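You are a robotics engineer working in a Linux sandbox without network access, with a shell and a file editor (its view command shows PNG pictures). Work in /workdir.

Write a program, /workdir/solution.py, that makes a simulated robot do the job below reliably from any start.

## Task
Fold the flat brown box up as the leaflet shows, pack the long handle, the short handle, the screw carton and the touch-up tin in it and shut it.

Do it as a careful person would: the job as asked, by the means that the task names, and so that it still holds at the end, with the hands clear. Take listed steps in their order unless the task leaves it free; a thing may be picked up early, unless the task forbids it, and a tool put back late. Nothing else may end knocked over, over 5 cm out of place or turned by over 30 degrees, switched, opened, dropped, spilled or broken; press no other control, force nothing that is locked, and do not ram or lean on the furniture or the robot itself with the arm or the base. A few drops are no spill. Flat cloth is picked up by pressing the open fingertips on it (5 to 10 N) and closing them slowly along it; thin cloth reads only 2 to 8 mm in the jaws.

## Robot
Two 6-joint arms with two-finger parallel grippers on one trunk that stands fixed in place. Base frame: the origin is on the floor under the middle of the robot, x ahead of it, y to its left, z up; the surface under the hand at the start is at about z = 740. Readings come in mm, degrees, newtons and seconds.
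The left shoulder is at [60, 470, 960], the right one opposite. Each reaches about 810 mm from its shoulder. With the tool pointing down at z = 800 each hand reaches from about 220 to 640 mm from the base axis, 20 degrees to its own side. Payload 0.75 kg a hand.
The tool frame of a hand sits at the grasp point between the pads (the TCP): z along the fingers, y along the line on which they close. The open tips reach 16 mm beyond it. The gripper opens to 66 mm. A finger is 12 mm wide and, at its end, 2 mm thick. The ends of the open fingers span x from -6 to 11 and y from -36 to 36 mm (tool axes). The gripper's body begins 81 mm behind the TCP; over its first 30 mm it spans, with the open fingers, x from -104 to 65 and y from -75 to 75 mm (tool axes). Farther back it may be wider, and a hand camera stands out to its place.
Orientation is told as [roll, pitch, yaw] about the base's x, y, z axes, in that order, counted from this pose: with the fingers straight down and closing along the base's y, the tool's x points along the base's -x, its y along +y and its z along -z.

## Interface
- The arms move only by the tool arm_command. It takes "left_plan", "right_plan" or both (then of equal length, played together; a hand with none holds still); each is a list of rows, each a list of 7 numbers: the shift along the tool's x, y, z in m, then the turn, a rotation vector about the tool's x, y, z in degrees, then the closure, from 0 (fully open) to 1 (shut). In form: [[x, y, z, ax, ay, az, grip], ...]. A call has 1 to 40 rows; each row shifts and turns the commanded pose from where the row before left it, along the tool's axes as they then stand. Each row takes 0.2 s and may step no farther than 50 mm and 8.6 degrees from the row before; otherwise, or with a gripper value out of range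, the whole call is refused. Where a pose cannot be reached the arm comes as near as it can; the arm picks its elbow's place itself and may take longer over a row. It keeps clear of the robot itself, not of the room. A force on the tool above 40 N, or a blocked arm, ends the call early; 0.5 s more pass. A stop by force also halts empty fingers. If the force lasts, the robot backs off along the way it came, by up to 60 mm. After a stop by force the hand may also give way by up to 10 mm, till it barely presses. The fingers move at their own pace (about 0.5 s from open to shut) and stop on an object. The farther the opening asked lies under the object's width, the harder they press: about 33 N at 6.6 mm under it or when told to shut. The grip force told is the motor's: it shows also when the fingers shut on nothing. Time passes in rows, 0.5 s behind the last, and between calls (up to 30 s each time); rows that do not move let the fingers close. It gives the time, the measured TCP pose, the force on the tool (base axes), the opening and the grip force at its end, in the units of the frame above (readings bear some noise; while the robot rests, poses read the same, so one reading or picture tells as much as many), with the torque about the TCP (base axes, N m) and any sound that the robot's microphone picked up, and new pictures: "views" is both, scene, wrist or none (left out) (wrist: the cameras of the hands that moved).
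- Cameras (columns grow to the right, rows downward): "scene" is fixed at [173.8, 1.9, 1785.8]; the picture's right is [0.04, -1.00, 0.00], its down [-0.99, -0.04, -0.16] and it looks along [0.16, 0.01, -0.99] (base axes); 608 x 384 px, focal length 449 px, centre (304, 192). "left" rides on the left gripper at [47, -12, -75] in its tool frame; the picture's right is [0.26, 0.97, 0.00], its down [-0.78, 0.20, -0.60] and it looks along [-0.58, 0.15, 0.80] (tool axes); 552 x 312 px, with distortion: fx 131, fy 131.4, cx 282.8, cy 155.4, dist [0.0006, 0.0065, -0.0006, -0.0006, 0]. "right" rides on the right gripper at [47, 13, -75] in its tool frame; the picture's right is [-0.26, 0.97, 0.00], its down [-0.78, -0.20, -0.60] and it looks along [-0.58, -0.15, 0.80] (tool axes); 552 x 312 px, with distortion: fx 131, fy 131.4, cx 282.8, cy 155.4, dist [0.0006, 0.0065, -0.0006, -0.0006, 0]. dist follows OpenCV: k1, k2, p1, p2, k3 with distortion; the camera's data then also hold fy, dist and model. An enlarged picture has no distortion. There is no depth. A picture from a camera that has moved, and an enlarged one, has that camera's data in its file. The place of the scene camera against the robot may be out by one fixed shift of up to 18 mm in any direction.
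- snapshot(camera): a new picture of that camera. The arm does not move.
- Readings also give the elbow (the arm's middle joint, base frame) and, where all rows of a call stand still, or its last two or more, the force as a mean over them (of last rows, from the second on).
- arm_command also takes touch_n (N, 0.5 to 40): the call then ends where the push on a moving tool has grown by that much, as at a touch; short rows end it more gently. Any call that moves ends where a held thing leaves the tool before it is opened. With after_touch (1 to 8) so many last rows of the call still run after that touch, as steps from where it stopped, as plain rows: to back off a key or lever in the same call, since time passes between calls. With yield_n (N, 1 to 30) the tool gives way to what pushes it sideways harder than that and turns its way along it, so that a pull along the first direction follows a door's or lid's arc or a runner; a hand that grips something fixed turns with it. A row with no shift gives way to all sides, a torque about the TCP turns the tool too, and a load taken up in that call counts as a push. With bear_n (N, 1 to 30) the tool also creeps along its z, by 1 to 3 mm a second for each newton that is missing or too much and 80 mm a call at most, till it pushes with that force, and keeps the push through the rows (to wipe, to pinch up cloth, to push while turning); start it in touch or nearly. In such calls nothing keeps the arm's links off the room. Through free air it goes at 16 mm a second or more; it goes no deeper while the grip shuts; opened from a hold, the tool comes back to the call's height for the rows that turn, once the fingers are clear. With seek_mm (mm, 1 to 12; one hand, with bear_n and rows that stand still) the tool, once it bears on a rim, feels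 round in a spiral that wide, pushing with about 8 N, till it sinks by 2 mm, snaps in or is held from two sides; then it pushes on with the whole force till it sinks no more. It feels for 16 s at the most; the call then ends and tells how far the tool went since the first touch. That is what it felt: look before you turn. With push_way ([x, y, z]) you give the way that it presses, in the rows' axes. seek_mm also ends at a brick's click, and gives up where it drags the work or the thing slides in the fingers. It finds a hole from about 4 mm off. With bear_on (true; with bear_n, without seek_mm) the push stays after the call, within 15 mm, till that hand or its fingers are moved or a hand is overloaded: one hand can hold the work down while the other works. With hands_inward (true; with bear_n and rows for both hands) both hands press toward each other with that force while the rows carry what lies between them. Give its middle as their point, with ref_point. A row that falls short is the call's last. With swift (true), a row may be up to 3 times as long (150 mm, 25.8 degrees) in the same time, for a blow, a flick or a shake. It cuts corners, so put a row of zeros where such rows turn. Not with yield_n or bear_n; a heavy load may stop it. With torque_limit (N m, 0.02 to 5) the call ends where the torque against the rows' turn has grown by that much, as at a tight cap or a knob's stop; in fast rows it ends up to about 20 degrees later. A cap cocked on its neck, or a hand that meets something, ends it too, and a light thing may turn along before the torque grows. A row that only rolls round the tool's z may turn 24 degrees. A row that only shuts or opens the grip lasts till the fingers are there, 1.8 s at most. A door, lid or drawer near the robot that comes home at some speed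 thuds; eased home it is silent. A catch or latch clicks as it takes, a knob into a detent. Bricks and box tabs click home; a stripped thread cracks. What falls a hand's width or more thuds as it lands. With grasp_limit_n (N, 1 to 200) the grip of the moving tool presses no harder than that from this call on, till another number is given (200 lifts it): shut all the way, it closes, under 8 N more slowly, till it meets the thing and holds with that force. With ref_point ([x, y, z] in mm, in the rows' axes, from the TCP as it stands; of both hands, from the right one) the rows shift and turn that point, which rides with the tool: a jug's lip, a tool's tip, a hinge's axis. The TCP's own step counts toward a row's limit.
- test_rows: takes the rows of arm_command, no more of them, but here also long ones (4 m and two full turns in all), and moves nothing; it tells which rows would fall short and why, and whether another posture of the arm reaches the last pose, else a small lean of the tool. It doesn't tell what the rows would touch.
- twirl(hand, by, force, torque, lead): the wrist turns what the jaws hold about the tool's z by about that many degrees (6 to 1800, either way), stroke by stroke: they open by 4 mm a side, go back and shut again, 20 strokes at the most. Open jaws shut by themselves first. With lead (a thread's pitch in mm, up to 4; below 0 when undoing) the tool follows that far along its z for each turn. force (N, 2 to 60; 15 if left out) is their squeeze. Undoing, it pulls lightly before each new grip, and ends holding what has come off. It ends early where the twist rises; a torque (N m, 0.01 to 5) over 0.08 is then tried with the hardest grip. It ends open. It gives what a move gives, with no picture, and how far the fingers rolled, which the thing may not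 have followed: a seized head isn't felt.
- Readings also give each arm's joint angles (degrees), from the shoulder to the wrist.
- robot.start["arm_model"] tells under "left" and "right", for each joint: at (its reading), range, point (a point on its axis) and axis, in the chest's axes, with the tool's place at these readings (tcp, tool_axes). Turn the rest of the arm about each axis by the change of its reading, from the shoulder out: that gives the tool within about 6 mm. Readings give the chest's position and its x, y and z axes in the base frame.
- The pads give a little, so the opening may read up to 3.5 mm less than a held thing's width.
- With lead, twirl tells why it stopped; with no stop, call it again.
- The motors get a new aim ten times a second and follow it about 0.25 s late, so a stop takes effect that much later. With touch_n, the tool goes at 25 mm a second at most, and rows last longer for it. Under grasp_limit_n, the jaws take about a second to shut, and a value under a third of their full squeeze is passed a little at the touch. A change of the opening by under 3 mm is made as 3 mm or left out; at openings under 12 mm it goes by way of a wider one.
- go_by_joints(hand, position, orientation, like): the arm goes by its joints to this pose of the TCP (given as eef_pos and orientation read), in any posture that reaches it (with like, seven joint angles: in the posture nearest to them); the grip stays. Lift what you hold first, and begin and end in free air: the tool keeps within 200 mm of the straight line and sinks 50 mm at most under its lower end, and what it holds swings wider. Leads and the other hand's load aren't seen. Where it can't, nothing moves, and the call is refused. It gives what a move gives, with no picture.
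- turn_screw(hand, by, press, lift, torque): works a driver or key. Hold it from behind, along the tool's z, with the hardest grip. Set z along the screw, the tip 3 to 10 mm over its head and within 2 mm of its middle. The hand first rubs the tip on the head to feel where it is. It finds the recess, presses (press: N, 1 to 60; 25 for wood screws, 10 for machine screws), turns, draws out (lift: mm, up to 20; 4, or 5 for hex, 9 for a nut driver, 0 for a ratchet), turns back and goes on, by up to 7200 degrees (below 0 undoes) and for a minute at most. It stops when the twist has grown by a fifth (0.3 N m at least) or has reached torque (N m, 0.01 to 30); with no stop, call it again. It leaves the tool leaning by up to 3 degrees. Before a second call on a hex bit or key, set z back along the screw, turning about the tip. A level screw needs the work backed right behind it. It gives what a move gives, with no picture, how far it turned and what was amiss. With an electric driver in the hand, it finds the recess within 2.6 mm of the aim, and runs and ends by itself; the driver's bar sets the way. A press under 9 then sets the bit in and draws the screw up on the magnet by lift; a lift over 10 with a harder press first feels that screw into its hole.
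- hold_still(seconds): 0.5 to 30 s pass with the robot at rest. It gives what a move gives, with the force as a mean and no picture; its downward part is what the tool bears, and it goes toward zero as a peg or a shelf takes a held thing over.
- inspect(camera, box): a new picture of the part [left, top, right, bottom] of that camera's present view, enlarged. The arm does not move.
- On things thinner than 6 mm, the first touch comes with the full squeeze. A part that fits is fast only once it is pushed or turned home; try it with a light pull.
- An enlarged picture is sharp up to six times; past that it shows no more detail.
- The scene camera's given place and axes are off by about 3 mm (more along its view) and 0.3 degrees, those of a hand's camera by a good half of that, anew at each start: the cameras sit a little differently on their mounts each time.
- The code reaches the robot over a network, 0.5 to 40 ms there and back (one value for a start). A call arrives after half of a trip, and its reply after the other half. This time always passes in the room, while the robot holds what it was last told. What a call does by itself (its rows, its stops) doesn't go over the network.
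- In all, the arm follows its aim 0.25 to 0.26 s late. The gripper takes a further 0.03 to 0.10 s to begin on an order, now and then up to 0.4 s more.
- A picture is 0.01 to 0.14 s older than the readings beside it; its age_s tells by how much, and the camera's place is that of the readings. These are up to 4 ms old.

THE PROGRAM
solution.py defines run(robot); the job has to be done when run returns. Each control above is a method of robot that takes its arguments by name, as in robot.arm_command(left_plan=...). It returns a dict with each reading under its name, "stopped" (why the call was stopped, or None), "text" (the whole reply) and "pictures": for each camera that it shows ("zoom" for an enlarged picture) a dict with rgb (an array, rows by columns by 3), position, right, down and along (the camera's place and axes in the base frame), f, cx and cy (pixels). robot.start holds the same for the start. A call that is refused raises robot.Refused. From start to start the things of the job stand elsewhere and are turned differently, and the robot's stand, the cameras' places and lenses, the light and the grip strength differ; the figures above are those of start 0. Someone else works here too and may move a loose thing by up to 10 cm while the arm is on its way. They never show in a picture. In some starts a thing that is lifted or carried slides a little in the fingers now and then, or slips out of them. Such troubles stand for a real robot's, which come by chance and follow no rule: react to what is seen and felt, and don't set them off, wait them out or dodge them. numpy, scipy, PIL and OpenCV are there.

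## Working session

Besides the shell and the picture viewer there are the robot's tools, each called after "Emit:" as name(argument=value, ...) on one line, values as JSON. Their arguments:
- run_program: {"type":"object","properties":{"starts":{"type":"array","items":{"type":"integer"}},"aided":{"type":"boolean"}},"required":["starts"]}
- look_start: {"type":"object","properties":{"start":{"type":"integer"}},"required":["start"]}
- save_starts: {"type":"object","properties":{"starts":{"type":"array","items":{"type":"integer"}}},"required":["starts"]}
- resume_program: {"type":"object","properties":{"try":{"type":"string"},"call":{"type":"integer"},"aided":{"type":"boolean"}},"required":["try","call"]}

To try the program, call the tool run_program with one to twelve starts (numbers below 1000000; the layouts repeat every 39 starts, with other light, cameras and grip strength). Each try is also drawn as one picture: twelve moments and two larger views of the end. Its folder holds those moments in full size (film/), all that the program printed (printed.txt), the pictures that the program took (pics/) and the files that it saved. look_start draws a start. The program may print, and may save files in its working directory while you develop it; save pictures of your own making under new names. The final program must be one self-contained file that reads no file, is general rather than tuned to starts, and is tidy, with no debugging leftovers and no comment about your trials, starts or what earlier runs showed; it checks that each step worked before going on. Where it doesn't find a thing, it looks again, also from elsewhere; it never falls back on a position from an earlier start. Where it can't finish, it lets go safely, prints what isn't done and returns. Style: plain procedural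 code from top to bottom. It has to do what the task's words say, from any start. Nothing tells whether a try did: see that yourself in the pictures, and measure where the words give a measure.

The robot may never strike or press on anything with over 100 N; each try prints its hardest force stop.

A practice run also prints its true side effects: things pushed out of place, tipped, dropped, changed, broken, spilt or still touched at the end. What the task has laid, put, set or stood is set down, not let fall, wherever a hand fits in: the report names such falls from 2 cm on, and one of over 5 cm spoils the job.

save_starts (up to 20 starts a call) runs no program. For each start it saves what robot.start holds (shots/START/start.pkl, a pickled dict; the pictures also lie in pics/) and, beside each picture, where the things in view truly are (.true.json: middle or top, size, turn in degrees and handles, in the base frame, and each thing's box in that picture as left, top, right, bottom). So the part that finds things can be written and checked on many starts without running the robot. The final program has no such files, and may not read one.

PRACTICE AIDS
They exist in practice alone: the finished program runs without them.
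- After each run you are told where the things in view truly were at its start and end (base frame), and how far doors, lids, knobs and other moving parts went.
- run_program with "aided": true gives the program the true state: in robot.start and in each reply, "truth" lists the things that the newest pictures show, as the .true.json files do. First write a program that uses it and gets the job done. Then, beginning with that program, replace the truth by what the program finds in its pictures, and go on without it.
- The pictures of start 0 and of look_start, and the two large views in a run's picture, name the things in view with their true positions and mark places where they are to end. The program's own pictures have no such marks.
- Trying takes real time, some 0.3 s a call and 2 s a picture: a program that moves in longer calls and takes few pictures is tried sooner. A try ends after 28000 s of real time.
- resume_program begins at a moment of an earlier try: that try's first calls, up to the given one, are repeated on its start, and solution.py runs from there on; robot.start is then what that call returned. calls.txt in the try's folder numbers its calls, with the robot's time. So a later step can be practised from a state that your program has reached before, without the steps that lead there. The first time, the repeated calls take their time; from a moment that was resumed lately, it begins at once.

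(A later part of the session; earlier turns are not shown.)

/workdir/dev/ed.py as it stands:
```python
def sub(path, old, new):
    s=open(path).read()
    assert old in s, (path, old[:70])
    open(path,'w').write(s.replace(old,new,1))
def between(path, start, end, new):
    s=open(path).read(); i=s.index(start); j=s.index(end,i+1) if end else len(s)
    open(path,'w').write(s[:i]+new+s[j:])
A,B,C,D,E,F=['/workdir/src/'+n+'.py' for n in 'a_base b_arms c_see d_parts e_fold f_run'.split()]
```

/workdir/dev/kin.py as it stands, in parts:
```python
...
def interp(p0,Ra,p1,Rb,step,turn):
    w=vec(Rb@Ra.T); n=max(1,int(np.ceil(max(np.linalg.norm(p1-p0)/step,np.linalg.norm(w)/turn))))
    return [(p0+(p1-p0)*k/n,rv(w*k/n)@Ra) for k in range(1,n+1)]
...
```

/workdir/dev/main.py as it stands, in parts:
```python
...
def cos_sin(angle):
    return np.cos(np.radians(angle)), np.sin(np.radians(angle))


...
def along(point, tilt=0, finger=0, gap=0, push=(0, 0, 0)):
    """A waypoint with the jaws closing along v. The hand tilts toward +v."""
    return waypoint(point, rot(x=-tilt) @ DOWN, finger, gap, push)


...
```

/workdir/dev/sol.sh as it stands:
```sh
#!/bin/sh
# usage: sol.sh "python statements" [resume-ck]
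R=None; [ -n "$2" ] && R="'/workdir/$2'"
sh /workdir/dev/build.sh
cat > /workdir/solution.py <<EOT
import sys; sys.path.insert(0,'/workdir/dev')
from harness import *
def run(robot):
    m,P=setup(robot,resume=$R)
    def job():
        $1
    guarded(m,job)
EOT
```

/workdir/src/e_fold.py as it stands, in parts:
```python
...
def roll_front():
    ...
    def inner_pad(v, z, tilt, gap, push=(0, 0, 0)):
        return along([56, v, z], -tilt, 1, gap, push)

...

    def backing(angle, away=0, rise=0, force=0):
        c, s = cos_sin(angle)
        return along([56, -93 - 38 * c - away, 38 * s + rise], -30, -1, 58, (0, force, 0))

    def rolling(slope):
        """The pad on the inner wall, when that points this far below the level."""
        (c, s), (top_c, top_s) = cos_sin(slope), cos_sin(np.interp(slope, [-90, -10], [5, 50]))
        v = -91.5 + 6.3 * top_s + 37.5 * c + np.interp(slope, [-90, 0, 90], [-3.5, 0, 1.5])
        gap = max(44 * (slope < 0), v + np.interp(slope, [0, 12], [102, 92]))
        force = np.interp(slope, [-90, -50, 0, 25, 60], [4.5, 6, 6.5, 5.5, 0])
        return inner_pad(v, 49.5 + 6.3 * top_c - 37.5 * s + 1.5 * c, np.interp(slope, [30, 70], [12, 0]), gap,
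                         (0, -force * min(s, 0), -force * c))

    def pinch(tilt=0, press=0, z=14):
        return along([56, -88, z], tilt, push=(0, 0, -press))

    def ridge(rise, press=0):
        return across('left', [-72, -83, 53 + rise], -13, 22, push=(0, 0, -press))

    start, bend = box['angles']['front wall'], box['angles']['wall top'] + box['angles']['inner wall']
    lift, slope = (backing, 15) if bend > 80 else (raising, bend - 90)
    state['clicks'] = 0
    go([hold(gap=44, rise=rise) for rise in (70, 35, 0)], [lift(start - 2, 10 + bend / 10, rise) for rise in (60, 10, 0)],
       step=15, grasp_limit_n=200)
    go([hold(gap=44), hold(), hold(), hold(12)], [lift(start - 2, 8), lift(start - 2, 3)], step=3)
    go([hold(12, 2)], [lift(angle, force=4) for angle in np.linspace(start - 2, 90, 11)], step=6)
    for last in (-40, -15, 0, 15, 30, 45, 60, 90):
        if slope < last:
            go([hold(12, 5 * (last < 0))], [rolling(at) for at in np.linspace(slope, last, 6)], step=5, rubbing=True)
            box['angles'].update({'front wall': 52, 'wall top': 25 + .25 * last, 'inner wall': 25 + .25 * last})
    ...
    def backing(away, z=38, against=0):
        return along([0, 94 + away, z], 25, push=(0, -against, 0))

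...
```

```bash
cd /workdir && cut -c1-210 runs/081_start103/out.txt
```

```text
228 roll_front  L[100 29 35]e[-1 -1 1]F[3 -1 4]g44 R[58 -121 92]e[-1 0 -1]F[2 1 3]g0 F=53 T=30 nS=84 nfe=86 I=39 fS=83 ffe=82 B=2 nbe=87 fbe=82 L=-2
229 roll_front  L[100 29 34]e[-1 -1 -0]F[-7 4 20]g2 R[58 -108 92]e[-1 -0 -1]F[-9 -9 0]g0 fS=92 ffe=89
230 roll_front  L[100 29 34]e[-0 -0 -0]F[-4 7 18]g2 R[58 -78 86]e[-1 2 7]F[-15 -22 5]g44 F=61 I=41
231 roll_front  L[100 29 34]e[-0 -0 -0]F[-3 10 15]g2 R[57 -80 69]e[-2 -1 -6]F[-2 -2 10]g49 F=47 T=51 I=65
232 roll_front  L[101 29 33]e[0 -0 -0]F[4 -3 21]g2 R[58 -78 67]e[-1 -0 2]F[-4 -3 17]g52 T=57 nS=90 nfe=89 I=67
233 roll_front  L[102 31 33]e[2 2 -1]F[1 1 21]g2 R[60 -78 67]e[1 -4 10]F[-18 -24 22]g43 F=49 nfe=105 ffe=95
234 roll_front  L[103 32 33]e[2 3 -1]F[3 -1 20]g2 R[62 -78 67]e[3 -2 19]F[-1 -4 32]g40 T=63 nfe=110 I=59 ffe=100
235 roll_front  L[105 35 33]e[5 6 -0]F[3 3 19]g2 R[65 -77 66]e[6 0 24]F[-18 -25 20]g33 nfe=113 I=58 ffe=104
236 roll_front  L[108 38 34]e[7 8 -0]F[3 6 17]g2 R[74 -80 65]e[11 -0 28]F[-13 -23 19]g26 F=51 T=56 nfe=106 I=66 ffe=91
#! roll_front: the inner wall does not go down
237 let_go  L[107 41 28]e[7 11 -6]F[4 5 -9]g22 r[74 -79 66]e[11 1 28]F[-13 -20 18]g25 T=52 nfe=109 I=70 ffe=94
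238 let_go  l[107 41 28]e[7 11 -6]F[4 4 -9]g22 R[74 -79 66]e[11 1 28]F[-12 -19 19]g25 
239 let_go  L[102 32 63]e[1 3 -1]F[1 1 -6]g22 r[74 -79 66]e[11 1 28]F[-9 -15 18]g25 nfe=112 ffe=96
240 let_go  l[102 32 64]e[2 3 0]F[1 -1 -4]g22 R[63 -81 69]e[0 -1 1]F[6 7 -2]g25 F=53 nS=86 nfe=95 I=66 fS=88 ffe=88
241 let_go  L[102 33 93]e[2 3 -1]F[-1 1 -4]g22 r[63 -81 70]e[0 -1 2]F[6 6 -2]g25 
242 let_go  l[102 32 95]e[2 3 1]F[-0 0 -5]g22 R[63 -81 98]e[1 -0 0]F[3 2 -5]g25 F=57 T=37 nS=84 nfe=86 I=42 fS=83 ffe=83
243 let_go  L[102 32 132]e[2 2 -2]F[-1 -1 -5]g22 r[63 -80 99]e[0 -0 1]F[3 2 -3]g25 
244 let_go  l[103 31 133]e[2 2 -0]F[1 -1 -5]g22 R[59 -81 136]e[-2 -1 -2]F[9 11 -2]g25 F=53 T=35 I=39
245 stand_back  L[12 230 237]e[0 -1 -1]F[8 -3 -1]g66 R[-7 -173 235]e[1 -0 -2]F[9 6 1]g66 
# 248 look_at_box 2s [385.0 76.8 5.4] err[1.6 -3.2 -0.6] nS84/87 fS83/85 F53/54 T35/37 I39/36 nfe86/74 ffe82/67 nbe87/88 fbe82/85 sure 0.95
249 slide_blank  L[15 238 29]e[0 0 1]F[2 -1 3]g0 R[-17 -31 27]e[-0 -1 -1]F[2 2 3]g0 
250 slide_blank  L[14 238 20]e[-0 1 0]F[2 0 15]g0 R[-18 -32 19]e[-1 -1 -2]F[-2 -4 16]g0 B=-0 L=0
251 slide_blank  L[34 189 20]e[0 1 0]F[-8 9 15]g0 R[-20 -79 19]e[3 -3 -1]F[7 13 5]g0 
252 slide_blank  L[33 189 89]e[-0 1 -1]F[-1 0 -6]g0 R[-25 -74 87]e[-1 1 -3]F[-0 0 -6]g0 
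253 stand_back  L[-0 232 235]e[-0 1 -3]F[1 -0 -5]g66 R[2 -173 237]e[2 0 -1]F[8 6 0]g66 
# 256 look_at_box 1s [390.8 34.2 1.4] err[0.7 -2.1 -0.4] nfe85/74 ffe82/68 sure 0.96
257 roll_front  L[100 31 34]e[-1 1 1]F[3 -1 4]g45 R[58 -125 89]e[-1 -0 -1]F[-0 -1 3]g0 
258 roll_front  L[99 31 33]e[-1 1 -1]F[-4 4 20]g2 R[59 -110 90]e[0 0 0]F[-9 -9 1]g0 fS=92 ffe=89
259 roll_front  L[100 31 33]e[-1 2 -1]F[-1 6 18]g2 R[58 -75 83]e[-1 3 10]F[-14 -18 6]g44 F=63 T=40 I=44
260 roll_front  L[100 31 33]e[-1 1 -1]F[-6 11 18]g2 R[59 -83 69]e[-0 -4 -7]F[4 1 10]g50 F=44 T=56 I=61
261 roll_front  L[100 31 33]e[-0 1 -1]F[2 -1 21]g2 R[59 -82 66]e[-0 -4 0]F[2 2 20]g54 F=42 T=63 nS=91 nfe=87
262 roll_front  L[103 34 33]e[3 4 -1]F[2 1 22]g2 R[63 -82 66]e[4 -8 9]F[-13 -19 24]g44 F=44 nfe=97
263 roll_front  L[104 35 33]e[3 5 -1]F[2 2 22]g2 R[64 -83 65]e[5 -7 17]F[-7 -13 32]g40 T=71 nfe=99 I=52
#! 264 roll_front  L[104 35 33]e[4 6 -1]F[-2 2 2]g2 R[65 -83 65]e[6 -6 23]F[8 7 6]g36 T=70 stopped in row 5 (right hand): the force on the tool passed its limit at 40 N (the readings are from after the stop); t
#! roll_front: stopped in row 5 (right hand): the force on the tool passed its limit at 40 N (the readings are from after the stop); the commanded pose is now the measured one
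265 let_go  L[105 36 33]e[0 0 0]F[-1 2 0]g22 r[65 -83 65]e[0 0 0]F[8 7 5]g36 T=68 nfe=96 I=55
266 let_go  l[105 36 33]e[0 0 0]F[-1 1 1]g22 R[66 -83 65]e[1 1 0]F[8 8 5]g33 nS=89 fS=90
267 let_go  L[104 36 57]e[-1 0 -6]F[-1 0 -5]g22 r[66 -83 65]e[1 1 0]F[8 7 4]g33 
268 let_go  l[104 35 58]e[-1 -0 -5]F[-1 0 -5]g22 R[65 -85 89]e[-0 -1 -5]F[0 -0 -5]g33 F=49 T=38 nS=84 nfe=86 I=39 fS=83 ffe=82
269 let_go  L[104 36 87]e[-1 0 -6]F[-0 0 -4]g22 r[65 -85 90]e[-0 -1 -5]F[-0 -1 -5]g33 
270 let_go  l[104 36 88]e[-1 0 -5]F[0 -1 -5]g22 R[64 -85 119]e[-1 -1 -6]F[-0 -1 -5]g33 
271 let_go  L[103 36 127]e[-1 1 -6]F[-1 1 -4]g22 r[64 -84 120]e[-1 -1 -5]F[0 0 -5]g33 
272 let_go  l[104 36 128]e[-1 0 -5]F[-0 1 -6]g22 R[64 -84 161]e[-1 -1 -4]F[-1 -1 -5]g33 
273 stand_back  L[6 230 233]e[1 -1 -4]F[8 -4 -0]g66 R[-3 -174 232]e[1 -1 -6]F[8 6 -0]g66 
274 swing  l[5 231 233]e[-1 0 -5]F[0 -1 0]g66 r[-3 -175 232]e[1 -2 -6]F[8 6 -1]g66 
275 swing  l[5 231 233]e[-1 0 -5]F[-1 -1 0]g66 r[-4 -175 231]e[0 -2 -6]F[-0 -1 0]g66 
276 stand_back  L[6 232 234]e[1 1 -4]F[8 -3 1]g66 R[-4 -175 231]e[-0 -2 -6]F[-2 -1 -3]g66 
# 279 look_at_box 2s [394.2 44.8 2.3] err[-1.5 -2.1 -0.3] F49/48 T38/42 I39/36 nfe86/73 ffe82/68 sure 0.97
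280 roll_front  L[100 28 35]e[-1 -1 1]F[2 -1 3]g45 R[59 -127 87]e[-0 1 -0]F[1 0 3]g0 
281 roll_front  L[100 28 34]e[-0 -1 0]F[6 -3 21]g2 R[60 -113 86]e[1 -1 -1]F[-10 -9 1]g0 fS=92 ffe=88
282 roll_front  L[102 30 34]e[2 1 -0]F[5 3 21]g2 R[61 -76 82]e[2 2 11]F[-14 -19 8]g44 F=60 T=43 I=43
283 roll_front  L[102 30 34]e[2 1 -0]F[0 -1 19]g2 R[60 -83 65]e[1 -4 -0]F[3 2 20]g52 F=40 T=67 nS=90 I=57
284 roll_front  L[105 33 34]e[4 4 -0]F[0 2 21]g2 R[64 -82 64]e[5 -8 8]F[-4 -12 25]g44 F=42 T=69 nfe=95 I=55
285 roll_front  L[106 34 34]e[5 5 -0]F[0 4 19]g2 R[65 -83 64]e[6 -7 16]F[-4 -10 33]g40 T=76 I=48
#! 286 roll_front  L[106 35 34]e[6 5 0]F[-2 2 0]g2 R[66 -84 64]e[7 -6 22]F[8 8 7]g36 T=74 I=50 stopped in row 4 (right hand): the force on the tool passed its limit at 40 N (the readings are from after the stop
#! roll_front: stopped in row 4 (right hand): the force on the tool passed its limit at 40 N (the readings are from after the stop); the commanded pose is now the measured one
287 let_go  L[106 34 34]e[-0 -0 0]F[-2 1 -0]g22 r[66 -83 64]e[0 0 0]F[5 5 5]g36 T=71 nfe=93 I=52
288 let_go  l[106 34 34]e[-0 -0 0]F[-2 1 0]g22 R[66 -84 64]e[0 -0 0]F[-4 -3 2]g33 T=69 nS=88 nfe=90 fS=89 ffe=86
289 let_go  L[104 35 57]e[-2 1 -7]F[-1 -0 -6]g22 r[66 -83 65]e[1 0 1]F[-3 -3 2]g33 
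290 let_go  l[105 35 59]e[-1 0 -5]F[1 -1 -5]g22 R[65 -85 88]e[-0 -1 -6]F[-1 -1 -6]g33 F=46 T=42 nS=84 nfe=86 I=39 fS=83 ffe=82 B=2
291 let_go  L[104 36 88]e[-2 1 -6]F[-1 0 -6]g22 r[66 -84 89]e[-0 -1 -5]F[-1 0 -5]g33 
292 let_go  l[105 36 89]e[-1 1 -5]F[-0 -0 -6]g22 R[65 -85 119]e[-0 -1 -5]F[0 -1 -6]g33 
293 let_go  L[104 36 127]e[-2 1 -7]F[-1 -0 -5]g22 r[65 -84 120]e[-0 -1 -4]F[1 -1 -5]g33 
294 let_go  l[104 36 128]e[-2 1 -6]F[0 -1 -5]g22 R[66 -84 158]e[1 -0 -6]F[3 3 -4]g33 
295 stand_back  L[10 229 233]e[1 -2 -5]F[10 -3 -2]g66 R[-6 -174 233]e[1 -1 -5]F[8 6 0]g66 L=-2
296 swing  l[9 231 232]e[-0 0 -6]F[6 -1 2]g66 r[-6 -174 233]e[1 -1 -5]F[8 6 -1]g66 
297 swing  l[9 231 231]e[-0 0 -6]F[5 -2 1]g66 r[-7 -174 232]e[0 -1 -6]F[0 -0 1]g66 
298 stand_back  L[9 231 232]e[0 -0 -6]F[4 -1 -2]g66 R[-7 -174 232]e[0 -1 -6]F[-0 -0 -3]g66 
# 301 look_at_box 3s [399.0 54.5 3.6] err[-0.9 -2.8 -0.3] F46/47 T42/45 I39/34 nfe86/73 ffe82/68 sure 0.97
302 roll_front  L[100 30 35]e[-0 1 1]F[3 -1 3]g44 R[58 -126 85]e[-1 1 -1]F[-0 -0 3]g0 
303 roll_front  L[100 30 33]e[-1 1 -1]F[-7 4 18]g2 R[59 -113 86]e[0 -1 -0]F[-9 -9 1]g0 fS=92 ffe=88
304 roll_front  L[102 32 33]e[1 2 -1]F[-1 8 18]g2 R[61 -74 83]e[2 3 13]F[-11 -18 8]g44 F=56 T=47 I=44
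305 roll_front  L[101 32 33]e[1 2 -1]F[-2 1 19]g2 R[59 -82 64]e[0 -3 -1]F[-2 -2 16]g52 F=36 T=68 nS=90 I=58
306 roll_front  L[104 35 33]e[3 5 -1]F[-1 4 20]g2 R[63 -81 63]e[4 -7 7]F[0 -6 25]g43 T=73 nfe=94 I=52
307 roll_front  L[105 36 32]e[4 6 -2]F[-1 4 21]g2 R[64 -82 63]e[5 -6 16]F[-3 -8 31]g41 T=76 I=48
#! 308 roll_front  L[105 36 33]e[5 7 -1]F[-2 2 2]g2 R[65 -83 63]e[6 -5 22]F[10 9 7]g37 F=38 T=74 I=51 stopped in row 3 (right hand): the force on the tool passed its limit at 40 N (the readings are from after t
#! roll_front: stopped in row 3 (right hand): the force on the tool passed its limit at 40 N (the readings are from after the stop); the commanded pose is now the measured one
309 let_go  L[105 36 33]e[0 -0 0]F[-1 2 0]g22 r[65 -82 64]e[0 0 0]F[5 4 4]g36 T=71 nfe=92 I=54
310 let_go  l[105 36 33]e[0 -0 0]F[-1 1 1]g22 R[66 -83 64]e[1 -0 1]F[-2 -4 1]g33 fS=90
311 let_go  L[105 37 57]e[-0 1 -5]F[0 0 -5]g22 r[66 -83 64]e[1 -0 1]F[-2 -3 1]g33 F=40 T=70 nS=88
312 let_go  l[105 37 58]e[-0 1 -5]F[3 -2 -5]g22 R[65 -84 89]e[-0 -2 -4]F[2 1 -4]g33 F=47 T=42 nS=84 nfe=86 I=39 fS=83 ffe=82
313 let_go  L[104 37 88]e[-1 1 -5]F[0 -1 -6]g22 r[65 -84 90]e[0 -1 -3]F[2 2 -5]g33 
314 let_go  l[104 37 89]e[-1 1 -4]F[2 -1 -4]g22 R[64 -84 118]e[-1 -2 -5]F[-0 0 -5]g33 
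315 let_go  L[104 37 128]e[-1 0 -5]F[1 -2 -4]g22 r[64 -84 119]e[-0 -1 -4]F[1 2 -5]g33 
316 let_go  l[105 36 129]e[-0 0 -4]F[4 -1 -5]g22 R[67 -84 158]e[-2 -1 -6]F[15 15 0]g33 
317 stand_back  L[15 230 233]e[1 -1 -5]F[8 -2 1]g66 R[-10 -173 232]e[0 -1 -6]F[9 5 1]g66 
318 swing  l[15 231 233]e[0 0 -5]F[2 -0 0]g66 r[-11 -174 232]e[-0 -1 -6]F[8 6 -0]g66 
319 swing  l[13 231 233]e[-1 1 -5]F[-1 -1 0]g66 r[-11 -174 232]e[0 -2 -6]F[-0 -1 1]g66 
320 stand_back  L[15 230 233]e[1 -0 -5]F[3 -1 -2]g66 R[-12 -174 232]e[-1 -1 -6]F[1 0 -2]g66 
# 323 look_at_box 3s [404.2 61.8 5.3] err[1.0 -2.4 -0.6] F47/48 T42/59 I39/20 nfe86/73 ffe82/68 sure 0.96
324 slide_blank  L[-7 236 28]e[-2 -1 0]F[2 0 3]g0 R[-38 -30 27]e[-1 0 -1]F[1 1 2]g0 
325 slide_blank  L[-7 237 21]e[-1 -0 1]F[-2 0 14]g0 R[-39 -31 19]e[-2 -1 -1]F[-1 -3 13]g0 B=-0 L=0
326 slide_blank  L[-4 208 20]e[1 1 0]F[-8 12 16]g0 R[-61 -58 19]e[0 -1 -1]F[7 10 5]g0 
327 slide_blank  L[-3 208 88]e[1 1 -2]F[-1 0 -6]g0 R[-61 -58 88]e[-0 -1 -2]F[-1 -1 -4]g0 
328 stand_back  L[0 232 235]e[0 1 -3]F[-0 -1 -5]g66 R[3 -173 234]e[3 0 -4]F[8 4 -1]g66 
# 331 look_at_box 1s [392.5 34.0 1.1] err[-2.9 -1.9 -0.0] T42/61 I39/20 nfe85/73 ffe82/68 sure 0.97
332 roll_front  L[101 31 35]e[0 1 1]F[2 -1 3]g43 R[58 -120 54]e[-1 0 -1]F[-2 -0 2]g57 F=42
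333 roll_front  L[100 31 32]e[-1 2 -2]F[-4 3 19]g2 R[60 -106 55]e[1 -0 -0]F[-9 -7 1]g57 F=44 fS=92 ffe=88
334 roll_front  L[100 31 32]e[-1 2 -2]F[-4 7 19]g2 R[57 -75 66]e[-2 0 0]F[-11 -14 4]g59 F=88 T=29 nfe=89 I=34
335 roll_front  L[102 33 32]e[2 4 -2]F[-3 3 19]g2 R[60 -80 49]e[1 -4 2]F[-4 -5 18]g49 F=70 nfe=86 I=84
336 roll_front  L[102 33 32]e[2 4 -2]F[-3 4 19]g2 R[60 -79 48]e[1 -1 6]F[-15 -17 11]g48 T=26 I=89
337 roll_front  L[102 33 32]e[2 4 -2]F[-3 3 21]g2 R[60 -78 46]e[1 2 9]F[-14 -16 10]g47 F=73 T=22 nS=87 I=96
338 roll_front  L[102 33 32]e[2 4 -2]F[-4 4 22]g2 R[60 -78 46]e[1 11 13]F[14 19 2]g46 nfe=88 I=99
339 roll_front  l[102 33 32]e[2 4 -2]F[-2 3 20]g2 R[60 -78 45]e[1 10 15]F[2 7 6]g46 
340 roll_front  l[102 33 32]e[1 3 -2]F[-2 1 21]g2 R[64 -91 31]e[5 -1 1]F[-7 -10 2]g43 F=56 T=15 nS=90 nfe=130 I=106
341 roll_front  l[101 32 32]e[0 3 -2]F[-2 0 22]g2 R[62 -88 30]e[3 0 0]F[-10 -14 1]g43 F=63 T=18 nS=92 nfe=150 I=102
342 roll_front  l[101 32 32]e[1 3 -2]F[-2 2 23]g2 R[62 -90 28]e[3 -2 -2]F[-8 -12 0]g42 F=60 T=22 nS=84 nfe=94 I=92
343 roll_front  l[102 33 32]e[1 3 -2]F[-1 3 22]g2 R[64 -92 29]e[5 -4 -1]F[-7 -12 2]g40 nfe=85 I=83
#! 344 roll_front  l[100 30 32]e[-1 1 -2]F[-2 -1 2]g2 R[61 -92 35]e[2 -4 5]F[-12 -10 0]g6 F=90 T=-12 nfe=90 I=15 B=2 stopped in row 14 (right hand): the held thing left the tool; the commanded pose is now the m
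345 roll_front  l[104 33 34]e[4 3 2]F[1 1 -0]g2 R[62 -87 37]e[3 1 7]F[-12 -16 11]g5 T=-5 I=18
#! roll_front: the inner wall does not lie against the ears
346 let_go  L[104 33 34]e[4 3 2]F[4 -2 0]g22 r[62 -87 37]e[3 1 7]F[-10 -12 10]g5 
347 let_go  l[103 33 33]e[4 3 2]F[2 -1 0]g22 R[62 -88 38]e[3 0 8]F[-7 -9 -1]g25 F=62 T=-1 nfe=87 I=23 fS=84 ffe=85
348 let_go  L[102 34 59]e[2 4 -3]F[5 -3 -5]g22 r[62 -87 38]e[3 1 8]F[-6 -7 1]g25 
349 let_go  l[102 34 60]e[3 4 -2]F[4 -2 -5]g22 R[59 -87 55]e[0 1 -5]F[5 5 -6]g25 F=59 fS=81 ffe=83 B=6
350 let_go  L[101 34 85]e[2 4 -7]F[-1 1 -7]g22 r[59 -87 55]e[0 1 -5]F[5 5 -5]g25 
351 let_go  l[102 33 86]e[2 3 -6]F[0 -0 -5]g22 R[57 -88 82]e[-2 0 -8]F[-0 -1 -5]g25 
352 let_go  L[100 33 126]e[0 3 -6]F[-0 0 -6]g22 r[58 -87 83]e[-1 1 -7]F[0 1 -6]g25 fS=80
353 let_go  l[101 33 127]e[1 3 -5]F[-0 0 -4]g22 R[57 -87 122]e[-2 1 -8]F[-0 -1 -5]g25 ffe=81
354 stand_back  L[8 231 233]e[4 -0 -5]F[8 -4 0]g66 R[-3 -171 232]e[1 2 -5]F[9 6 0]g66 F=52 B=3
355 swing  l[4 231 230]e[0 0 -7]F[5 -2 1]g66 r[-3 -172 233]e[0 1 -5]F[9 6 -0]g66 
356 swing  l[4 231 230]e[-0 0 -8]F[6 -2 1]g66 r[-3 -173 232]e[0 0 -6]F[3 2 2]g66 
357 stand_back  L[4 231 230]e[-0 0 -8]F[1 1 -3]g66 R[-3 -173 232]e[1 -0 -5]F[5 4 -0]g66 
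# 360 look_at_box 2s [397.0 43.2 2.4] err[2.0 -5.9 -0.9] fS79/82 F52/54 T-0/21 I24/0 nfe87/73 ffe81/68 sure 0.91
361 roll_front  L[100 29 35]e[-0 -0 1]F[3 -2 3]g45 R[58 -156 94]e[-1 0 -0]F[2 1 3]g0 
362 roll_front  L[100 30 34]e[-1 0 -0]F[3 -3 21]g2 R[59 -148 94]e[-0 -0 -0]F[-8 -7 1]g0 fS=92 ffe=89
363 roll_front  L[100 30 34]e[-1 0 -0]F[-5 6 20]g2 R[55 -99 102]e[-4 5 1]F[-10 -11 0]g44 F=76 T=10 I=39
364 roll_front  L[100 29 34]e[-1 -0 -0]F[1 5 18]g2 R[52 -82 84]e[-7 4 -7]F[-11 -11 2]g44 T=21 I=57
365 roll_front  L[100 29 34]e[-1 -0 -0]F[-1 6 18]g2 R[53 -77 65]e[-6 2 -10]F[-11 -10 3]g50 F=80 T=29 I=71
366 roll_front  L[100 29 34]e[-1 -0 -0]F[-3 0 19]g2 R[54 -78 55]e[-5 1 -10]F[-12 -10 5]g54 T=34 I=78
367 roll_front  L[101 31 33]e[0 1 -0]F[-4 2 25]g2 R[58 -75 53]e[-1 -1 -3]F[-4 -4 7]g43 F=82 T=32 I=85
368 roll_front  L[101 31 34]e[0 1 -0]F[-4 2 20]g2 R[57 -75 45]e[-2 1 -3]F[-3 -2 5]g38 F=84 T=34 nS=87 nfe=89 I=95
369 roll_front  L[101 31 33]e[0 1 -0]F[-3 0 19]g2 R[57 -75 43]e[-2 3 1]F[-12 -10 4]g32 F=86 T=36 I=101
#! 370 roll_front  L[101 30 34]e[0 1 -0]F[-3 3 3]g2 R[57 -76 42]e[-2 4 5]F[-4 -5 2]g24 F=88 I=112 stopped in row 6 (right hand): the held thing left the tool; the commanded pose is now the measured one
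371 roll_front  L[101 31 33]e[1 1 -0]F[-8 8 19]g2 R[57 -77 41]e[-2 4 4]F[-5 -4 7]g24 
372 roll_front  L[101 30 33]e[0 1 -0]F[-6 6 19]g2 R[58 -82 37]e[-1 7 5]F[12 17 4]g10 F=91 T=50 I=124
373 roll_front  l[101 30 33]e[1 1 -0]F[-7 6 20]g2 R[58 -82 36]e[-1 6 6]F[5 8 9]g8 T=57 I=122
374 roll_front  L[-78 -82 72]e[-2 2 -3]F[0 -2 3]g0 r[58 -83 36]e[-1 5 6]F[3 5 8]g8 T=59 I=120
375 roll_front  L[-78 -82 69]e[-2 2 -4]F[1 -1 6]g0 R[59 -85 36]e[-0 3 6]F[-10 -11 7]g8 
376 roll_front  L[-77 -82 68]e[-1 3 -3]F[-1 2 27]g0 R[59 -85 35]e[-0 3 5]F[8 8 19]g8 T=69 I=111
377 roll_front  L[-78 -83 71]e[-2 1 -1]F[-2 2 -5]g0 R[60 -87 35]e[1 1 5]F[-10 -11 7]g8 
378 roll_front  L[-78 -84 68]e[-2 0 -2]F[0 -1 27]g0 R[60 -87 35]e[1 1 5]F[6 6 18]g9 T=71 I=109
379 roll_front  L[-79 -84 69]e[-3 1 -4]F[-0 0 -4]g0 R[61 -87 35]e[2 1 5]F[-12 -15 8]g8 
380 roll_front  L[-77 -83 66]e[-1 1 -4]F[3 -3 32]g0 R[61 -87 33]e[2 1 3]F[5 5 18]g9 T=85 nS=89 I=95 heard: click, click
381 roll_front  L[-79 -83 133]e[-3 1 -7]F[-1 1 -5]g0 R[61 -87 33]e[2 1 3]F[12 12 -2]g9 T=87 I=93
382 roll_front  l[-79 -83 134]e[-3 1 -6]F[0 -1 -6]g0 R[61 -89 96]e[-2 -1 -5]F[0 -0 -4]g50 
383 stand_back  L[12 230 234]e[2 -1 -4]F[9 -2 -1]g66 R[-8 -174 233]e[-1 -2 -4]F[9 6 0]g66 L=-2
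384 swing  l[11 231 233]e[1 0 -5]F[4 -2 2]g66 r[-8 -174 233]e[-1 -2 -5]F[10 6 -1]g66 
385 swing  l[11 231 233]e[1 0 -5]F[3 -1 1]g66 r[-9 -174 233]e[-2 -2 -4]F[-4 -1 -1]g66 
386 stand_back  L[12 231 233]e[2 -0 -5]F[8 -2 0]g66 R[-9 -174 234]e[-2 -1 -3]F[-4 -1 -2]g66 
# 389 look_at_box 3s [401.8 40.5 2.4] err[1.2 -4.0 -0.6] nS89/91 fS92/93 F89/93 T86/81 I94/100 nfe90/82 ffe90/63 sure 0.97
390 seat_front  l[6 234 233]e[1 -0 -4]F[7 -1 -1]g66 R[1 -82 74]e[1 0 -0]F[2 2 2]g25 
391 seat_front  l[6 233 234]e[1 -0 -4]F[5 -1 -0]g66 R[-1 -82 66]e[-1 0 -2]F[-6 -9 27]g0 
392 seat_front  l[6 233 234]e[1 -0 -4]F[5 -1 -1]g66 R[-1 -81 127]e[-1 2 -1]F[-1 -0 -5]g0 
393 stand_back  L[10 231 238]e[-0 1 -0]F[-8 2 -2]g66 R[-7 -174 237]e[1 -1 -1]F[9 7 0]g66 
# 396 look_at_box 1s [402.0 40.8 2.5] err[1.6 -3.8 -0.7] nfe90/82 ffe90/57 sure 0.97
```

```bash
cd /workdir && grep -E '^(#|#!)? ?(19[89]|20[0-9]|21[0-5]) ' runs/079_start103/out.txt | cut -c1-200; echo; grep -E 'roll_front' runs/080_start107/out.txt | cut -c1-200 | head -14; cat dev/rl.sh
```

```text
# 199 look_at_box 1s [389.0 28.2 -0.7] err[-1.5 -4.6 -0.8] nS84/87 F21/24 nfe85/74 ffe81/62 sure 0.92
200 roll_front  L[-17 45 24]e[1 0 1]F[1 0 3]g0 R[58 -205 43]e[-1 -2 0]F[2 2 4]g0 
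201 roll_front  L[-17 46 20]e[1 1 -0]F[1 -0 28]g0 R[58 -198 41]e[-1 -2 -1]F[-8 -6 2]g0 
202 roll_front  L[-17 46 20]e[1 1 -0]F[-1 5 24]g0 R[57 -117 105]e[-2 2 3]F[-9 -10 1]g44 F=82 T=8 nfe=88 I=8 ffe=86
203 roll_front  L[-17 46 20]e[0 1 -0]F[1 7 22]g0 R[54 -85 90]e[-5 1 -1]F[-8 -10 7]g44 F=94 T=26 nS=80 nfe=122 I=13 ffe=104
204 roll_front  L[-17 46 20]e[0 1 -0]F[0 6 20]g0 R[54 -76 73]e[-5 3 -2]F[-6 -4 8]g50 T=54 nS=78 nfe=114 fS=78 ffe=114
205 roll_front  L[-17 46 20]e[1 1 -1]F[2 -4 22]g0 R[55 -76 69]e[-4 3 4]F[-7 -4 17]g52 T=56 nfe=116 I=18 fS=79 ffe=117
206 roll_front  L[-17 46 20]e[1 1 -1]F[2 -2 24]g0 R[55 -70 67]e[-4 4 10]F[-9 -9 21]g42 T=58 nS=81 I=22 fS=81
207 roll_front  L[-16 46 20]e[1 2 -1]F[1 -4 23]g0 R[55 -69 64]e[-4 6 17]F[-2 -0 27]g40 T=54 I=31
208 roll_front  L[-16 46 20]e[1 2 -1]F[1 -3 23]g0 R[56 -69 64]e[-3 9 22]F[-16 -13 22]g38 F=93 T=40 I=53 fS=83
209 roll_front  L[-16 46 20]e[1 2 -1]F[2 -2 24]g0 R[56 -68 64]e[-3 12 27]F[-18 -15 23]g36 T=36 nS=83 I=59
210 roll_front  L[-16 46 20]e[1 2 -1]F[0 -2 25]g0 R[57 -70 65]e[-2 18 33]F[5 14 13]g32 T=26 nfe=113 I=73 ffe=114
211 roll_front  l[-16 46 20]e[2 2 -1]F[2 -3 23]g0 R[57 -71 65]e[-2 17 35]F[-9 -3 20]g30 T=24 I=76 fS=84
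#! 212 roll_front  l[-16 46 21]e[1 1 0]F[-2 1 4]g0 R[58 -69 66]e[-1 19 36]F[3 3 2]g38 F=91 T=41 nfe=93 I=60 ffe=93 stopped in row 5 (right hand): the force on the tool passed its limit at 40 N (the re
213 let_go  L[-16 46 21]e[0 0 0]F[2 -0 3]g0 r[58 -68 66]e[-0 1 0]F[11 12 6]g29 T=43 I=58
214 let_go  l[-16 46 21]e[0 0 0]F[2 -2 1]g0 R[61 -70 71]e[3 -1 5]F[-4 -7 4]g0 I=47
215 let_go  L[-17 49 46]e[-1 3 -5]F[5 -4 -6]g0 r[61 -70 71]e[3 -1 5]F[5 5 6]g0 

256 roll_front  L[101 31 33]e[0 2 -1]F[1 -1 2]g45 R[57 -208 33]e[-2 -2 -1]F[2 0 2]g0 fS=72 fbe=82 B=3 ffe=80 F=20 L=-2 nbe=85 nS=84 nfe=87
257 roll_front  L[100 31 32]e[-0 1 -2]F[-3 4 18]g2 R[58 -199 33]e[-1 -0 -1]F[-6 -4 3]g0 fS=90 F=15
258 roll_front  L[100 31 32]e[-0 1 -2]F[-4 8 19]g2 R[56 -116 105]e[-3 4 3]F[-8 -9 1]g44 fS=92 ffe=90 F=86 I=7 T=8 nfe=89
259 roll_front  L[100 30 31]e[-1 0 -3]F[3 6 20]g2 R[55 -83 88]e[-4 3 -3]F[-6 -9 4]g44 F=91 I=13 T=43 nfe=94
260 roll_front  L[100 30 31]e[-0 -0 -3]F[3 5 18]g2 R[55 -77 70]e[-4 2 -5]F[-2 -3 7]g50 T=66 nfe=98
261 roll_front  L[100 29 31]e[-0 -0 -3]F[-5 2 18]g2 R[55 -78 60]e[-4 1 -5]F[0 1 7]g53 I=25 T=70 nS=86
262 roll_front  L[101 30 31]e[0 1 -3]F[-4 2 20]g2 R[56 -76 53]e[-3 -2 -4]F[-8 -10 12]g44 I=35 T=72 nfe=95
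263 roll_front  L[101 30 31]e[0 1 -3]F[-4 1 19]g2 R[57 -78 46]e[-2 -2 -1]F[-1 -2 11]g40 I=48 nfe=93
#! 264 roll_front  L[101 31 31]e[1 1 -3]F[-3 4 3]g2 R[57 -79 43]e[-2 -1 1]F[-5 -4 0]g33 I=58 T=76 nS=88 stopped in row 6 (right hand): the held thing left the tool; the commanded pose is now the measu
265 roll_front  L[101 31 31]e[1 2 -2]F[6 -3 20]g2 R[58 -79 42]e[-1 -2 0]F[-10 -9 7]g33 T=77
#! 266 roll_front  L[101 31 31]e[1 2 -3]F[-2 3 3]g2 R[58 -81 39]e[-1 -1 2]F[-5 -7 1]g26 F=89 I=62 T=87 nfe=90 stopped in row 6 (right hand): the held thing left the tool; the commanded pose is now the
267 roll_front  L[101 31 31]e[1 2 -3]F[7 -3 20]g2 R[59 -81 39]e[-0 -1 2]F[-13 -13 5]g26 
268 roll_front  L[102 32 31]e[1 2 -2]F[1 2 20]g2 R[59 -84 37]e[0 5 5]F[13 16 0]g18 I=72 T=90
269 roll_front  l[102 32 31]e[1 2 -2]F[1 0 19]g2 R[59 -84 37]e[0 4 7]F[-4 -2 1]g18 
grep -hE "roll_front|^#!" runs/$1_*/out.txt | sed -n "${2:-10},\$p" | sed -E 's/roll_front +[lL]\[[^]]*\]e\[[^]]*\]F\[[^]]*\]g[0-9]+//; s/ (nfe|ffe|nS|fS)=[0-9]+//g' | cut -c1-90
```

```bash
cd /workdir && cp -r src src_ctx10 && cat > /tmp/e.py <<'EOF'
from ed import *
between(E,"    def backing(angle, away=0, rise=0, force=0):\n        c, s = cos_sin(angle)\n        return along([56, -93 - 38","    def pinch(tilt=0",'''    def backing(angle, away=0, rise=0, force=0):
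        c, s = cos_sin(angle)
        return along([56, -93 - 39 * c - away, 39 * s + rise], -70, -1, 66, (0, force, 0))

    def rolling(slope):
        """The pad on the inner wall, when that points this far below the level."""
        (c, s), (top_c, top_s) = cos_sin(slope), cos_sin(np.interp(slope, [-90, -10], [5, 50]))
        v = -91.5 + 6.3 * top_s + 37.5 * c + np.interp(slope, [-90, 0, 90], [-3.5, 0, 1.5])
        z = 49.5 + 6.3 * top_c - 37.5 * s + 1.5 * c
        force = np.interp(slope, [-90, -50, 0, 25, 60], [4.5, 6, 6.5, 5.5, 0])
        if sprung and slope < 8:
            tilt = np.degrees(np.arctan2(z - 39, v + 93))
            return inner_pad(v, z, tilt, np.hypot(z - 39, v + 93), (0, np.interp(slope, [-30, 8], [4, 2]), -force * c))
        gap = max(44 * (slope < 0), v + np.interp(slope, [0, 12], [102, 92]))
        return inner_pad(v, z, np.interp(slope, [30, 70], [12, 0]), gap, (0, -force * min(s, 0), -force * c))

''')
sub(E,"    lift, slope = (backing, 15) if bend > 80 else (raising, bend - 90)\n","    sprung = start + bend > 85      # half rolled, it is too limp to be pushed by its edge; the outer finger backs it\n    lift, slope = (backing, -60) if sprung else (raising, bend - 90)\n")
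EOF
PYTHONPATH=dev python3 /tmp/e.py; sed -n '/^def roll_front/,/^def seat_front/p' src/e_fold.py | sed -n 15,45p; sh dev/sol.sh "m.latch_front()" runs/079_start103/ck227.pkl
```

```text
        return inner_pad(-93.5 - 48 * c - length * bent_c - 1.5 * bent_s - away,
                         1.5 + 48 * s + length * bent_s - drop + rise,
                         np.interp(angle, [20, 90], [22, 12]), np.interp(angle, [55, 90], [0, 44]), (0, force, 0))

    def backing(angle, away=0, rise=0, force=0):
        c, s = cos_sin(angle)
        return along([56, -93 - 39 * c - away, 39 * s + rise], -70, -1, 66, (0, force, 0))

    def rolling(slope):
        """The pad on the inner wall, when that points this far below the level."""
        (c, s), (top_c, top_s) = cos_sin(slope), cos_sin(np.interp(slope, [-90, -10], [5, 50]))
        v = -91.5 + 6.3 * top_s + 37.5 * c + np.interp(slope, [-90, 0, 90], [-3.5, 0, 1.5])
        z = 49.5 + 6.3 * top_c - 37.5 * s + 1.5 * c
        force = np.interp(slope, [-90, -50, 0, 25, 60], [4.5, 6, 6.5, 5.5, 0])
        if sprung and slope < 8:
            tilt = np.degrees(np.arctan2(z - 39, v + 93))
            return inner_pad(v, z, tilt, np.hypot(z - 39, v + 93), (0, np.interp(slope, [-30, 8], [4, 2]), -force * c))
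        gap = max(44 * (slope < 0), v + np.interp(slope, [0, 12], [102, 92]))
        return inner_pad(v, z, np.interp(slope, [30, 70], [12, 0]), gap, (0, -force * min(s, 0), -force * c))

    def pinch(tilt=0, press=0, z=14):
        return along([56, -88, z], tilt, push=(0, 0, -press))

    def ridge(rise, press=0):
        return across('left', [-72, -83, 53 + rise], -13, 22, push=(0, 0, -press))

    start, bend = box['angles']['front wall'], box['angles']['wall top'] + box['angles']['inner wall']
    sprung = start + bend > 85      # half rolled, it is too limp to be pushed by its edge; the outer finger backs it
    lift, slope = (backing, -60) if sprung else (raising, bend - 90)
    state['clicks'] = 0
    go([hold(gap=44, rise=rise) for rise in (70, 35, 0)], [lift(start - 2, 10 + bend / 10, rise) for rise in (60, 10, 0)],
```

Emit:
resume_program(try="079_start103", call=227, aided=true)

```text
start 103: the program ran to its end; ended at 784 s after 141 calls; force stops 2, the hardest at 43 N; side effects: none; picture: runs/082_start103/film.png
truly, at the start (base frame, mm): flat brown box middle [417.0, 227.0, 741.0], turned -16.0 degrees; long handle middle [321.0, -147.0, 748.0], turned 75.0 degrees; flat brown box inside top [417.0, 229.0, 743.0], turned -16.0 degrees; short handle middle [445.0, -88.0, 748.0], turned -141.0 degrees; screw carton middle [577.0, -134.0, 750.0], turned -175.0 degrees; touch-up tin middle [428.0, -287.0, 751.0], turned 18.0 degrees; flat brown box front wall middle [385.0, 115.0, 741.0], turned to -0.0 degrees (shut 90.0, open 0.0); flat brown box wall top middle [378.0, 89.0, 741.0], turned to -0.0 degrees (shut 90.0, open 0.0); flat brown box left side middle [296.0, 261.0, 741.0], turned to 0.0 degrees (shut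 90.0, open 0.0); flat brown box left front ear middle [264.0, 148.0, 741.0], turned to -0.0 degrees (shut 90.0, open 0.0); flat brown box inner wall middle [371.0, 63.0, 741.0], turned to 0.0 degrees (shut 90.0, open 0.0); flat brown box right side middle [537.0, 193.0, 741.0], turned to 0.0 degrees (shut 90.0, open 0.0); flat brown box right front ear middle [506.0, 80.0, 741.0], turned to -0.0 degrees (shut 90.0, open 0.0); flat brown box back wall middle [448.0, 338.0, 741.0], turned to -0.0 degrees (shut 90.0, open 0.0); flat brown box left back ear middle [327.0, 372.0, 741.0], turned to 0.0 degrees (shut 90.0, open 0.0); flat brown box right back ear middle [568.0, 304.0, 741.0], turned to 0.0 degrees (shut 90.0, open 0.0)
truly, at the end (base frame, mm): flat brown box middle [406.0, 41.0, 741.0], turned 1.0 degrees; long handle middle [410.0, -221.0, 748.0], turned -180.0 degrees; flat brown box inside top [406.0, 42.0, 743.0], turned 1.0 degrees; short handle middle [280.0, -254.0, 748.0], turned -90.0 degrees; screw carton middle [352.0, -291.0, 750.0], turned 0.0 degrees; touch-up tin middle [428.0, -287.0, 751.0], turned 18.0 degrees; flat brown box wall top middle [407.0, -48.0, 790.0], turned to 87.4 degrees (shut 90.0, open 0.0); flat brown box front wall middle [407.0, -51.0, 766.0], turned to 89.4 degrees (shut 90.0, open 0.0); flat brown box inner wall middle [407.0, -44.0, 766.0], turned to 91.7 degrees (shut 90.0, open 0.0); flat brown box lid middle [404.0, 267.0, 744.0], turned to -1.8 degrees (shut 90.0, open 0.0); flat brown box left front ear middle [334.0, -48.0, 766.0], turned to 89.6 degrees (shut 90.0, open 0.0); flat brown box right front ear middle [479.0, -47.0, 765.0], turned to 89.6 degrees (shut 90.0, open 0.0); flat brown box lid flap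 middle [403.0, 373.0, 744.0], turned to 0.4 degrees (shut 90.0, open 0.0); flat brown box left lid wing middle [288.0, 269.0, 744.0], turned to 1.1 degrees (shut 90.0, open 0.0); flat brown box back wall middle [405.0, 157.0, 742.0], turned to 2.0 degrees (shut 90.0, open 0.0); flat brown box right lid wing middle [520.0, 271.0, 744.0], turned to 1.2 degrees (shut 90.0, open 0.0)
truly, parts that move: flat brown box front wall turns from 90 (shut) to 0 (open) degrees: -0 at the start, -0 to 90.5 on the way, 89.4 at the end; flat brown box wall top turns from 90 (shut) to 0 (open) degrees: -0 at the start, -0 to 89.1 on the way, 87.4 at the end; flat brown box left side turns from 90 (shut) to 0 (open) degrees: 0 at the start, 0 to 89.4 on the way, 89.2 at the end; flat brown box left front ear turns from 90 (shut) to 0 (open) degrees: -0 at the start, -0 to 93.7 on the way, 89.6 at the end; flat brown box inner wall turns from 90 (shut) to 0 (open) degrees: 0 at the start, 0 to 120.3 on the way, 91.7 at the end; flat brown box right side turns from 90 (shut) to 0 (open) degrees: 0 at the start, 0 to 91.9 on the way, 91.6 at the end; flat brown box right front ear turns from 90 (shut) to 0 (open) degrees: -0 at the start, -0 to 90 on the way, 89.6 at the end; flat brown box back wall turns from 90 (shut) to 0 (open) degrees: -0 at the start, -0 to 6.2 on the way, 2 at the end
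```

```bash
cd /workdir && cut -c1-210 runs/082_start103/out.txt | grep -v -E 'let_go|swing|stand_back' | head -50
```

```text
228 roll_front  L[100 28 35]e[-0 -1 1]F[2 -1 3]g44 R[59 -136 69]e[0 -1 -0]F[-8 -4 5]g66 F=53 T=30 nS=84 nfe=86 I=39 fS=83 ffe=82 B=2 nbe=87 fbe=82 L=-2
229 roll_front  L[99 29 34]e[-1 -1 -0]F[-4 3 19]g2 R[59 -122 68]e[0 -1 -1]F[-7 -5 4]g66 fS=92 ffe=89
230 roll_front  L[100 29 34]e[-1 -1 -0]F[-1 4 20]g2 R[57 -95 75]e[-2 2 -1]F[-7 -9 4]g66 F=88 nfe=90
231 roll_front  L[99 28 34]e[-1 -1 -0]F[-0 7 18]g2 R[54 -90 59]e[-5 -0 -11]F[-0 -3 -5]g51 F=85
232 roll_front  L[99 28 34]e[-1 -1 -0]F[-0 6 17]g2 R[54 -80 57]e[-5 0 -9]F[-8 -9 4]g48 F=87 T=40 I=51
233 roll_front  L[100 28 34]e[-1 -1 -0]F[-1 -1 20]g2 R[54 -77 53]e[-5 0 -9]F[-9 -11 4]g48 F=90 T=45 nfe=94 I=58
234 roll_front  L[100 28 33]e[-1 -1 -0]F[-2 -1 21]g2 R[55 -75 49]e[-4 -1 -8]F[-7 -7 6]g43 T=49 I=68
235 roll_front  L[100 28 33]e[-1 -1 -0]F[-2 -1 22]g2 R[55 -76 41]e[-4 -0 -6]F[3 4 6]g40 T=51 nfe=92 I=78
236 roll_front  L[100 29 33]e[-1 -1 -0]F[-2 -1 21]g2 R[56 -76 42]e[-3 1 0]F[-15 -14 4]g31 T=54 I=83
#! 237 roll_front  L[100 28 34]e[-0 -1 -0]F[-2 2 3]g2 R[58 -78 35]e[-5 2 -3]F[10 12 3]g24 nS=87 I=99 stopped in row 6 (right hand): the held thing left the tool; the commanded pose is now the measured one
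238 roll_front  L[100 29 34]e[-0 -1 -0]F[5 -4 21]g2 R[58 -78 36]e[-5 2 -1]F[-15 -13 2]g24 F=88 nfe=89
239 roll_front  L[101 29 34]e[0 -0 -0]F[4 -2 24]g2 R[59 -84 34]e[-3 5 2]F[-8 -7 2]g8 F=90 T=59 I=120
240 roll_front  l[101 29 34]e[0 -0 -0]F[5 -3 22]g2 R[60 -84 34]e[-3 4 4]F[-11 -11 5]g8 
241 roll_front  L[-78 -84 73]e[-2 1 -3]F[2 -1 3]g0 r[60 -84 34]e[-3 4 4]F[-10 -10 5]g8 
242 roll_front  L[-79 -84 69]e[-2 0 -3]F[1 -1 5]g0 R[60 -86 34]e[-2 2 4]F[-9 -10 6]g8 
243 roll_front  L[-78 -84 69]e[-2 0 -2]F[-0 2 26]g0 R[61 -86 34]e[-2 2 3]F[8 10 19]g8 T=62 I=118
244 roll_front  L[-79 -84 71]e[-3 1 -2]F[0 1 -5]g0 R[62 -88 34]e[-1 0 3]F[-13 -15 5]g8 
245 roll_front  L[-78 -83 68]e[-2 1 -2]F[2 -2 28]g0 R[62 -88 33]e[-1 0 2]F[10 12 18]g8 T=66 nS=88 I=114
246 roll_front  L[-80 -83 69]e[-4 2 -3]F[0 1 -5]g0 R[61 -88 33]e[-1 -0 2]F[-12 -15 7]g8 
247 roll_front  L[-78 -83 68]e[-2 1 -3]F[-1 1 35]g0 R[62 -88 32]e[-1 -0 2]F[-1 -3 15]g8 T=70 I=110
248 roll_front  L[-79 -84 70]e[-3 -0 -3]F[-0 0 -4]g0 R[62 -88 32]e[-1 -0 2]F[-13 -15 5]g8 
249 roll_front  L[-78 -85 68]e[-2 -1 -2]F[1 -4 38]g0 R[62 -88 32]e[-1 -0 1]F[-2 -3 15]g8 
250 roll_front  L[-80 -86 135]e[-4 -1 -6]F[-1 0 -6]g0 R[63 -87 34]e[0 1 3]F[7 9 -3]g8 
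251 roll_front  l[-80 -86 136]e[-4 -1 -4]F[-0 -0 -5]g0 R[61 -88 96]e[-1 -0 -5]F[-0 -0 -5]g50 F=53 T=40 nS=85 nfe=86 I=71 fS=84 ffe=83
# 258 look_at_box 2s [392.2 55.8 0.9] err[-0.3 -3.9 -0.8] nS85/86 fS84/85 F53/55 T40/53 I71/42 nfe86/74 ffe82/63 nbe87/88 fbe82/84 sure 0.87
259 roll_front  L[100 30 33]e[-1 1 -1]F[-2 2 2]g45 R[61 -142 68]e[2 -2 -0]F[-8 -4 4]g65 
260 roll_front  L[100 30 32]e[-1 1 -2]F[-2 2 18]g2 R[59 -124 67]e[0 -1 -0]F[-7 -4 4]g65 fS=92 ffe=89
261 roll_front  L[100 30 32]e[-1 1 -2]F[-2 5 20]g2 R[57 -96 76]e[-2 1 1]F[-7 -8 4]g65 F=87 nfe=89
262 roll_front  L[100 30 32]e[-1 1 -2]F[-6 11 18]g2 R[54 -90 59]e[-5 -1 -11]F[-1 -3 -5]g54 F=82
263 roll_front  L[100 30 32]e[-1 0 -2]F[-4 10 17]g2 R[54 -83 54]e[-5 -2 -11]F[-8 -11 4]g48 F=78
264 roll_front  L[100 30 32]e[-1 0 -2]F[-8 4 18]g2 R[54 -78 52]e[-5 -1 -10]F[-10 -11 4]g48 I=74
265 roll_front  L[100 29 32]e[-1 -0 -2]F[-7 3 19]g2 R[55 -76 46]e[-4 -2 -10]F[-8 -8 4]g42 F=82 T=43 nS=87 I=82
266 roll_front  L[100 29 32]e[-1 -0 -2]F[-7 4 20]g2 R[56 -77 41]e[-3 -1 -7]F[2 4 4]g37 F=84 T=46 I=88
267 roll_front  L[100 29 32]e[-0 -0 -2]F[-5 3 19]g2 R[56 -77 40]e[-3 1 -2]F[-13 -14 3]g33 T=47 I=92
#! 268 roll_front  L[100 29 32]e[-1 -0 -2]F[-2 2 4]g2 R[56 -79 39]e[-3 1 2]F[-7 -8 -0]g24 F=88 T=51 I=101 stopped in row 6 (right hand): the held thing left the tool; the commanded pose is now the measured one
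269 roll_front  L[100 30 32]e[-0 0 -2]F[-4 2 21]g2 R[57 -79 38]e[-2 1 1]F[-13 -13 4]g24 T=52
270 roll_front  L[101 31 32]e[1 1 -2]F[-3 1 22]g2 R[61 -84 33]e[-1 5 0]F[-2 1 -2]g8 F=90 T=60 I=119
271 roll_front  l[101 30 32]e[1 1 -2]F[-2 1 21]g2 R[60 -84 33]e[-2 4 2]F[-2 0 6]g8 
272 roll_front  L[-78 -83 73]e[-2 1 -2]F[1 -2 3]g0 r[60 -84 33]e[-2 4 2]F[-2 1 7]g8 
273 roll_front  L[-78 -83 69]e[-2 1 -4]F[1 -1 5]g0 R[61 -87 33]e[-1 1 2]F[-12 -14 6]g8 
274 roll_front  L[-77 -83 68]e[-1 1 -3]F[0 -1 26]g0 R[62 -87 32]e[-0 1 2]F[8 9 20]g8 T=68 I=112
275 roll_front  L[-78 -85 71]e[-2 -1 -1]F[-0 1 -4]g0 R[61 -88 32]e[-1 0 2]F[-12 -14 7]g8 
276 roll_front  L[-77 -85 68]e[-1 -0 -2]F[2 -3 30]g0 R[61 -88 31]e[-1 0 1]F[-8 -10 17]g8 T=70 I=110
277 roll_front  L[-78 -85 70]e[-2 -0 -2]F[-0 1 -5]g0 R[62 -88 32]e[-0 -0 1]F[-12 -15 6]g8 
278 roll_front  L[-76 -85 68]e[-0 -0 -2]F[2 -3 35]g0 R[62 -88 31]e[-0 0 1]F[9 9 19]g8 
279 roll_front  L[-79 -84 69]e[-3 0 -4]F[0 1 -6]g0 R[61 -89 31]e[-1 -1 1]F[-12 -14 5]g8 
280 roll_front  L[-77 -84 68]e[-1 0 -3]F[0 -0 36]g0 R[61 -88 31]e[-1 -0 0]F[-8 -10 17]g8 
281 roll_front  L[-79 -85 135]e[-3 -0 -5]F[-1 1 -6]g0 R[63 -87 34]e[1 1 4]F[-1 -1 -2]g8 
282 roll_front  l[-79 -84 136]e[-3 0 -4]F[-1 0 -5]g0 R[60 -86 96]e[-3 2 -5]F[1 1 -5]g50 F=53 T=41 nS=84 nfe=86 I=71 fS=84 ffe=83
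# 289 look_at_box 2s [397.5 46.5 0.4] err[-0.2 -5.0 -0.6] F53/54 T41/60 I71/36 nfe86/74 ffe82/63 sure 0.97
```

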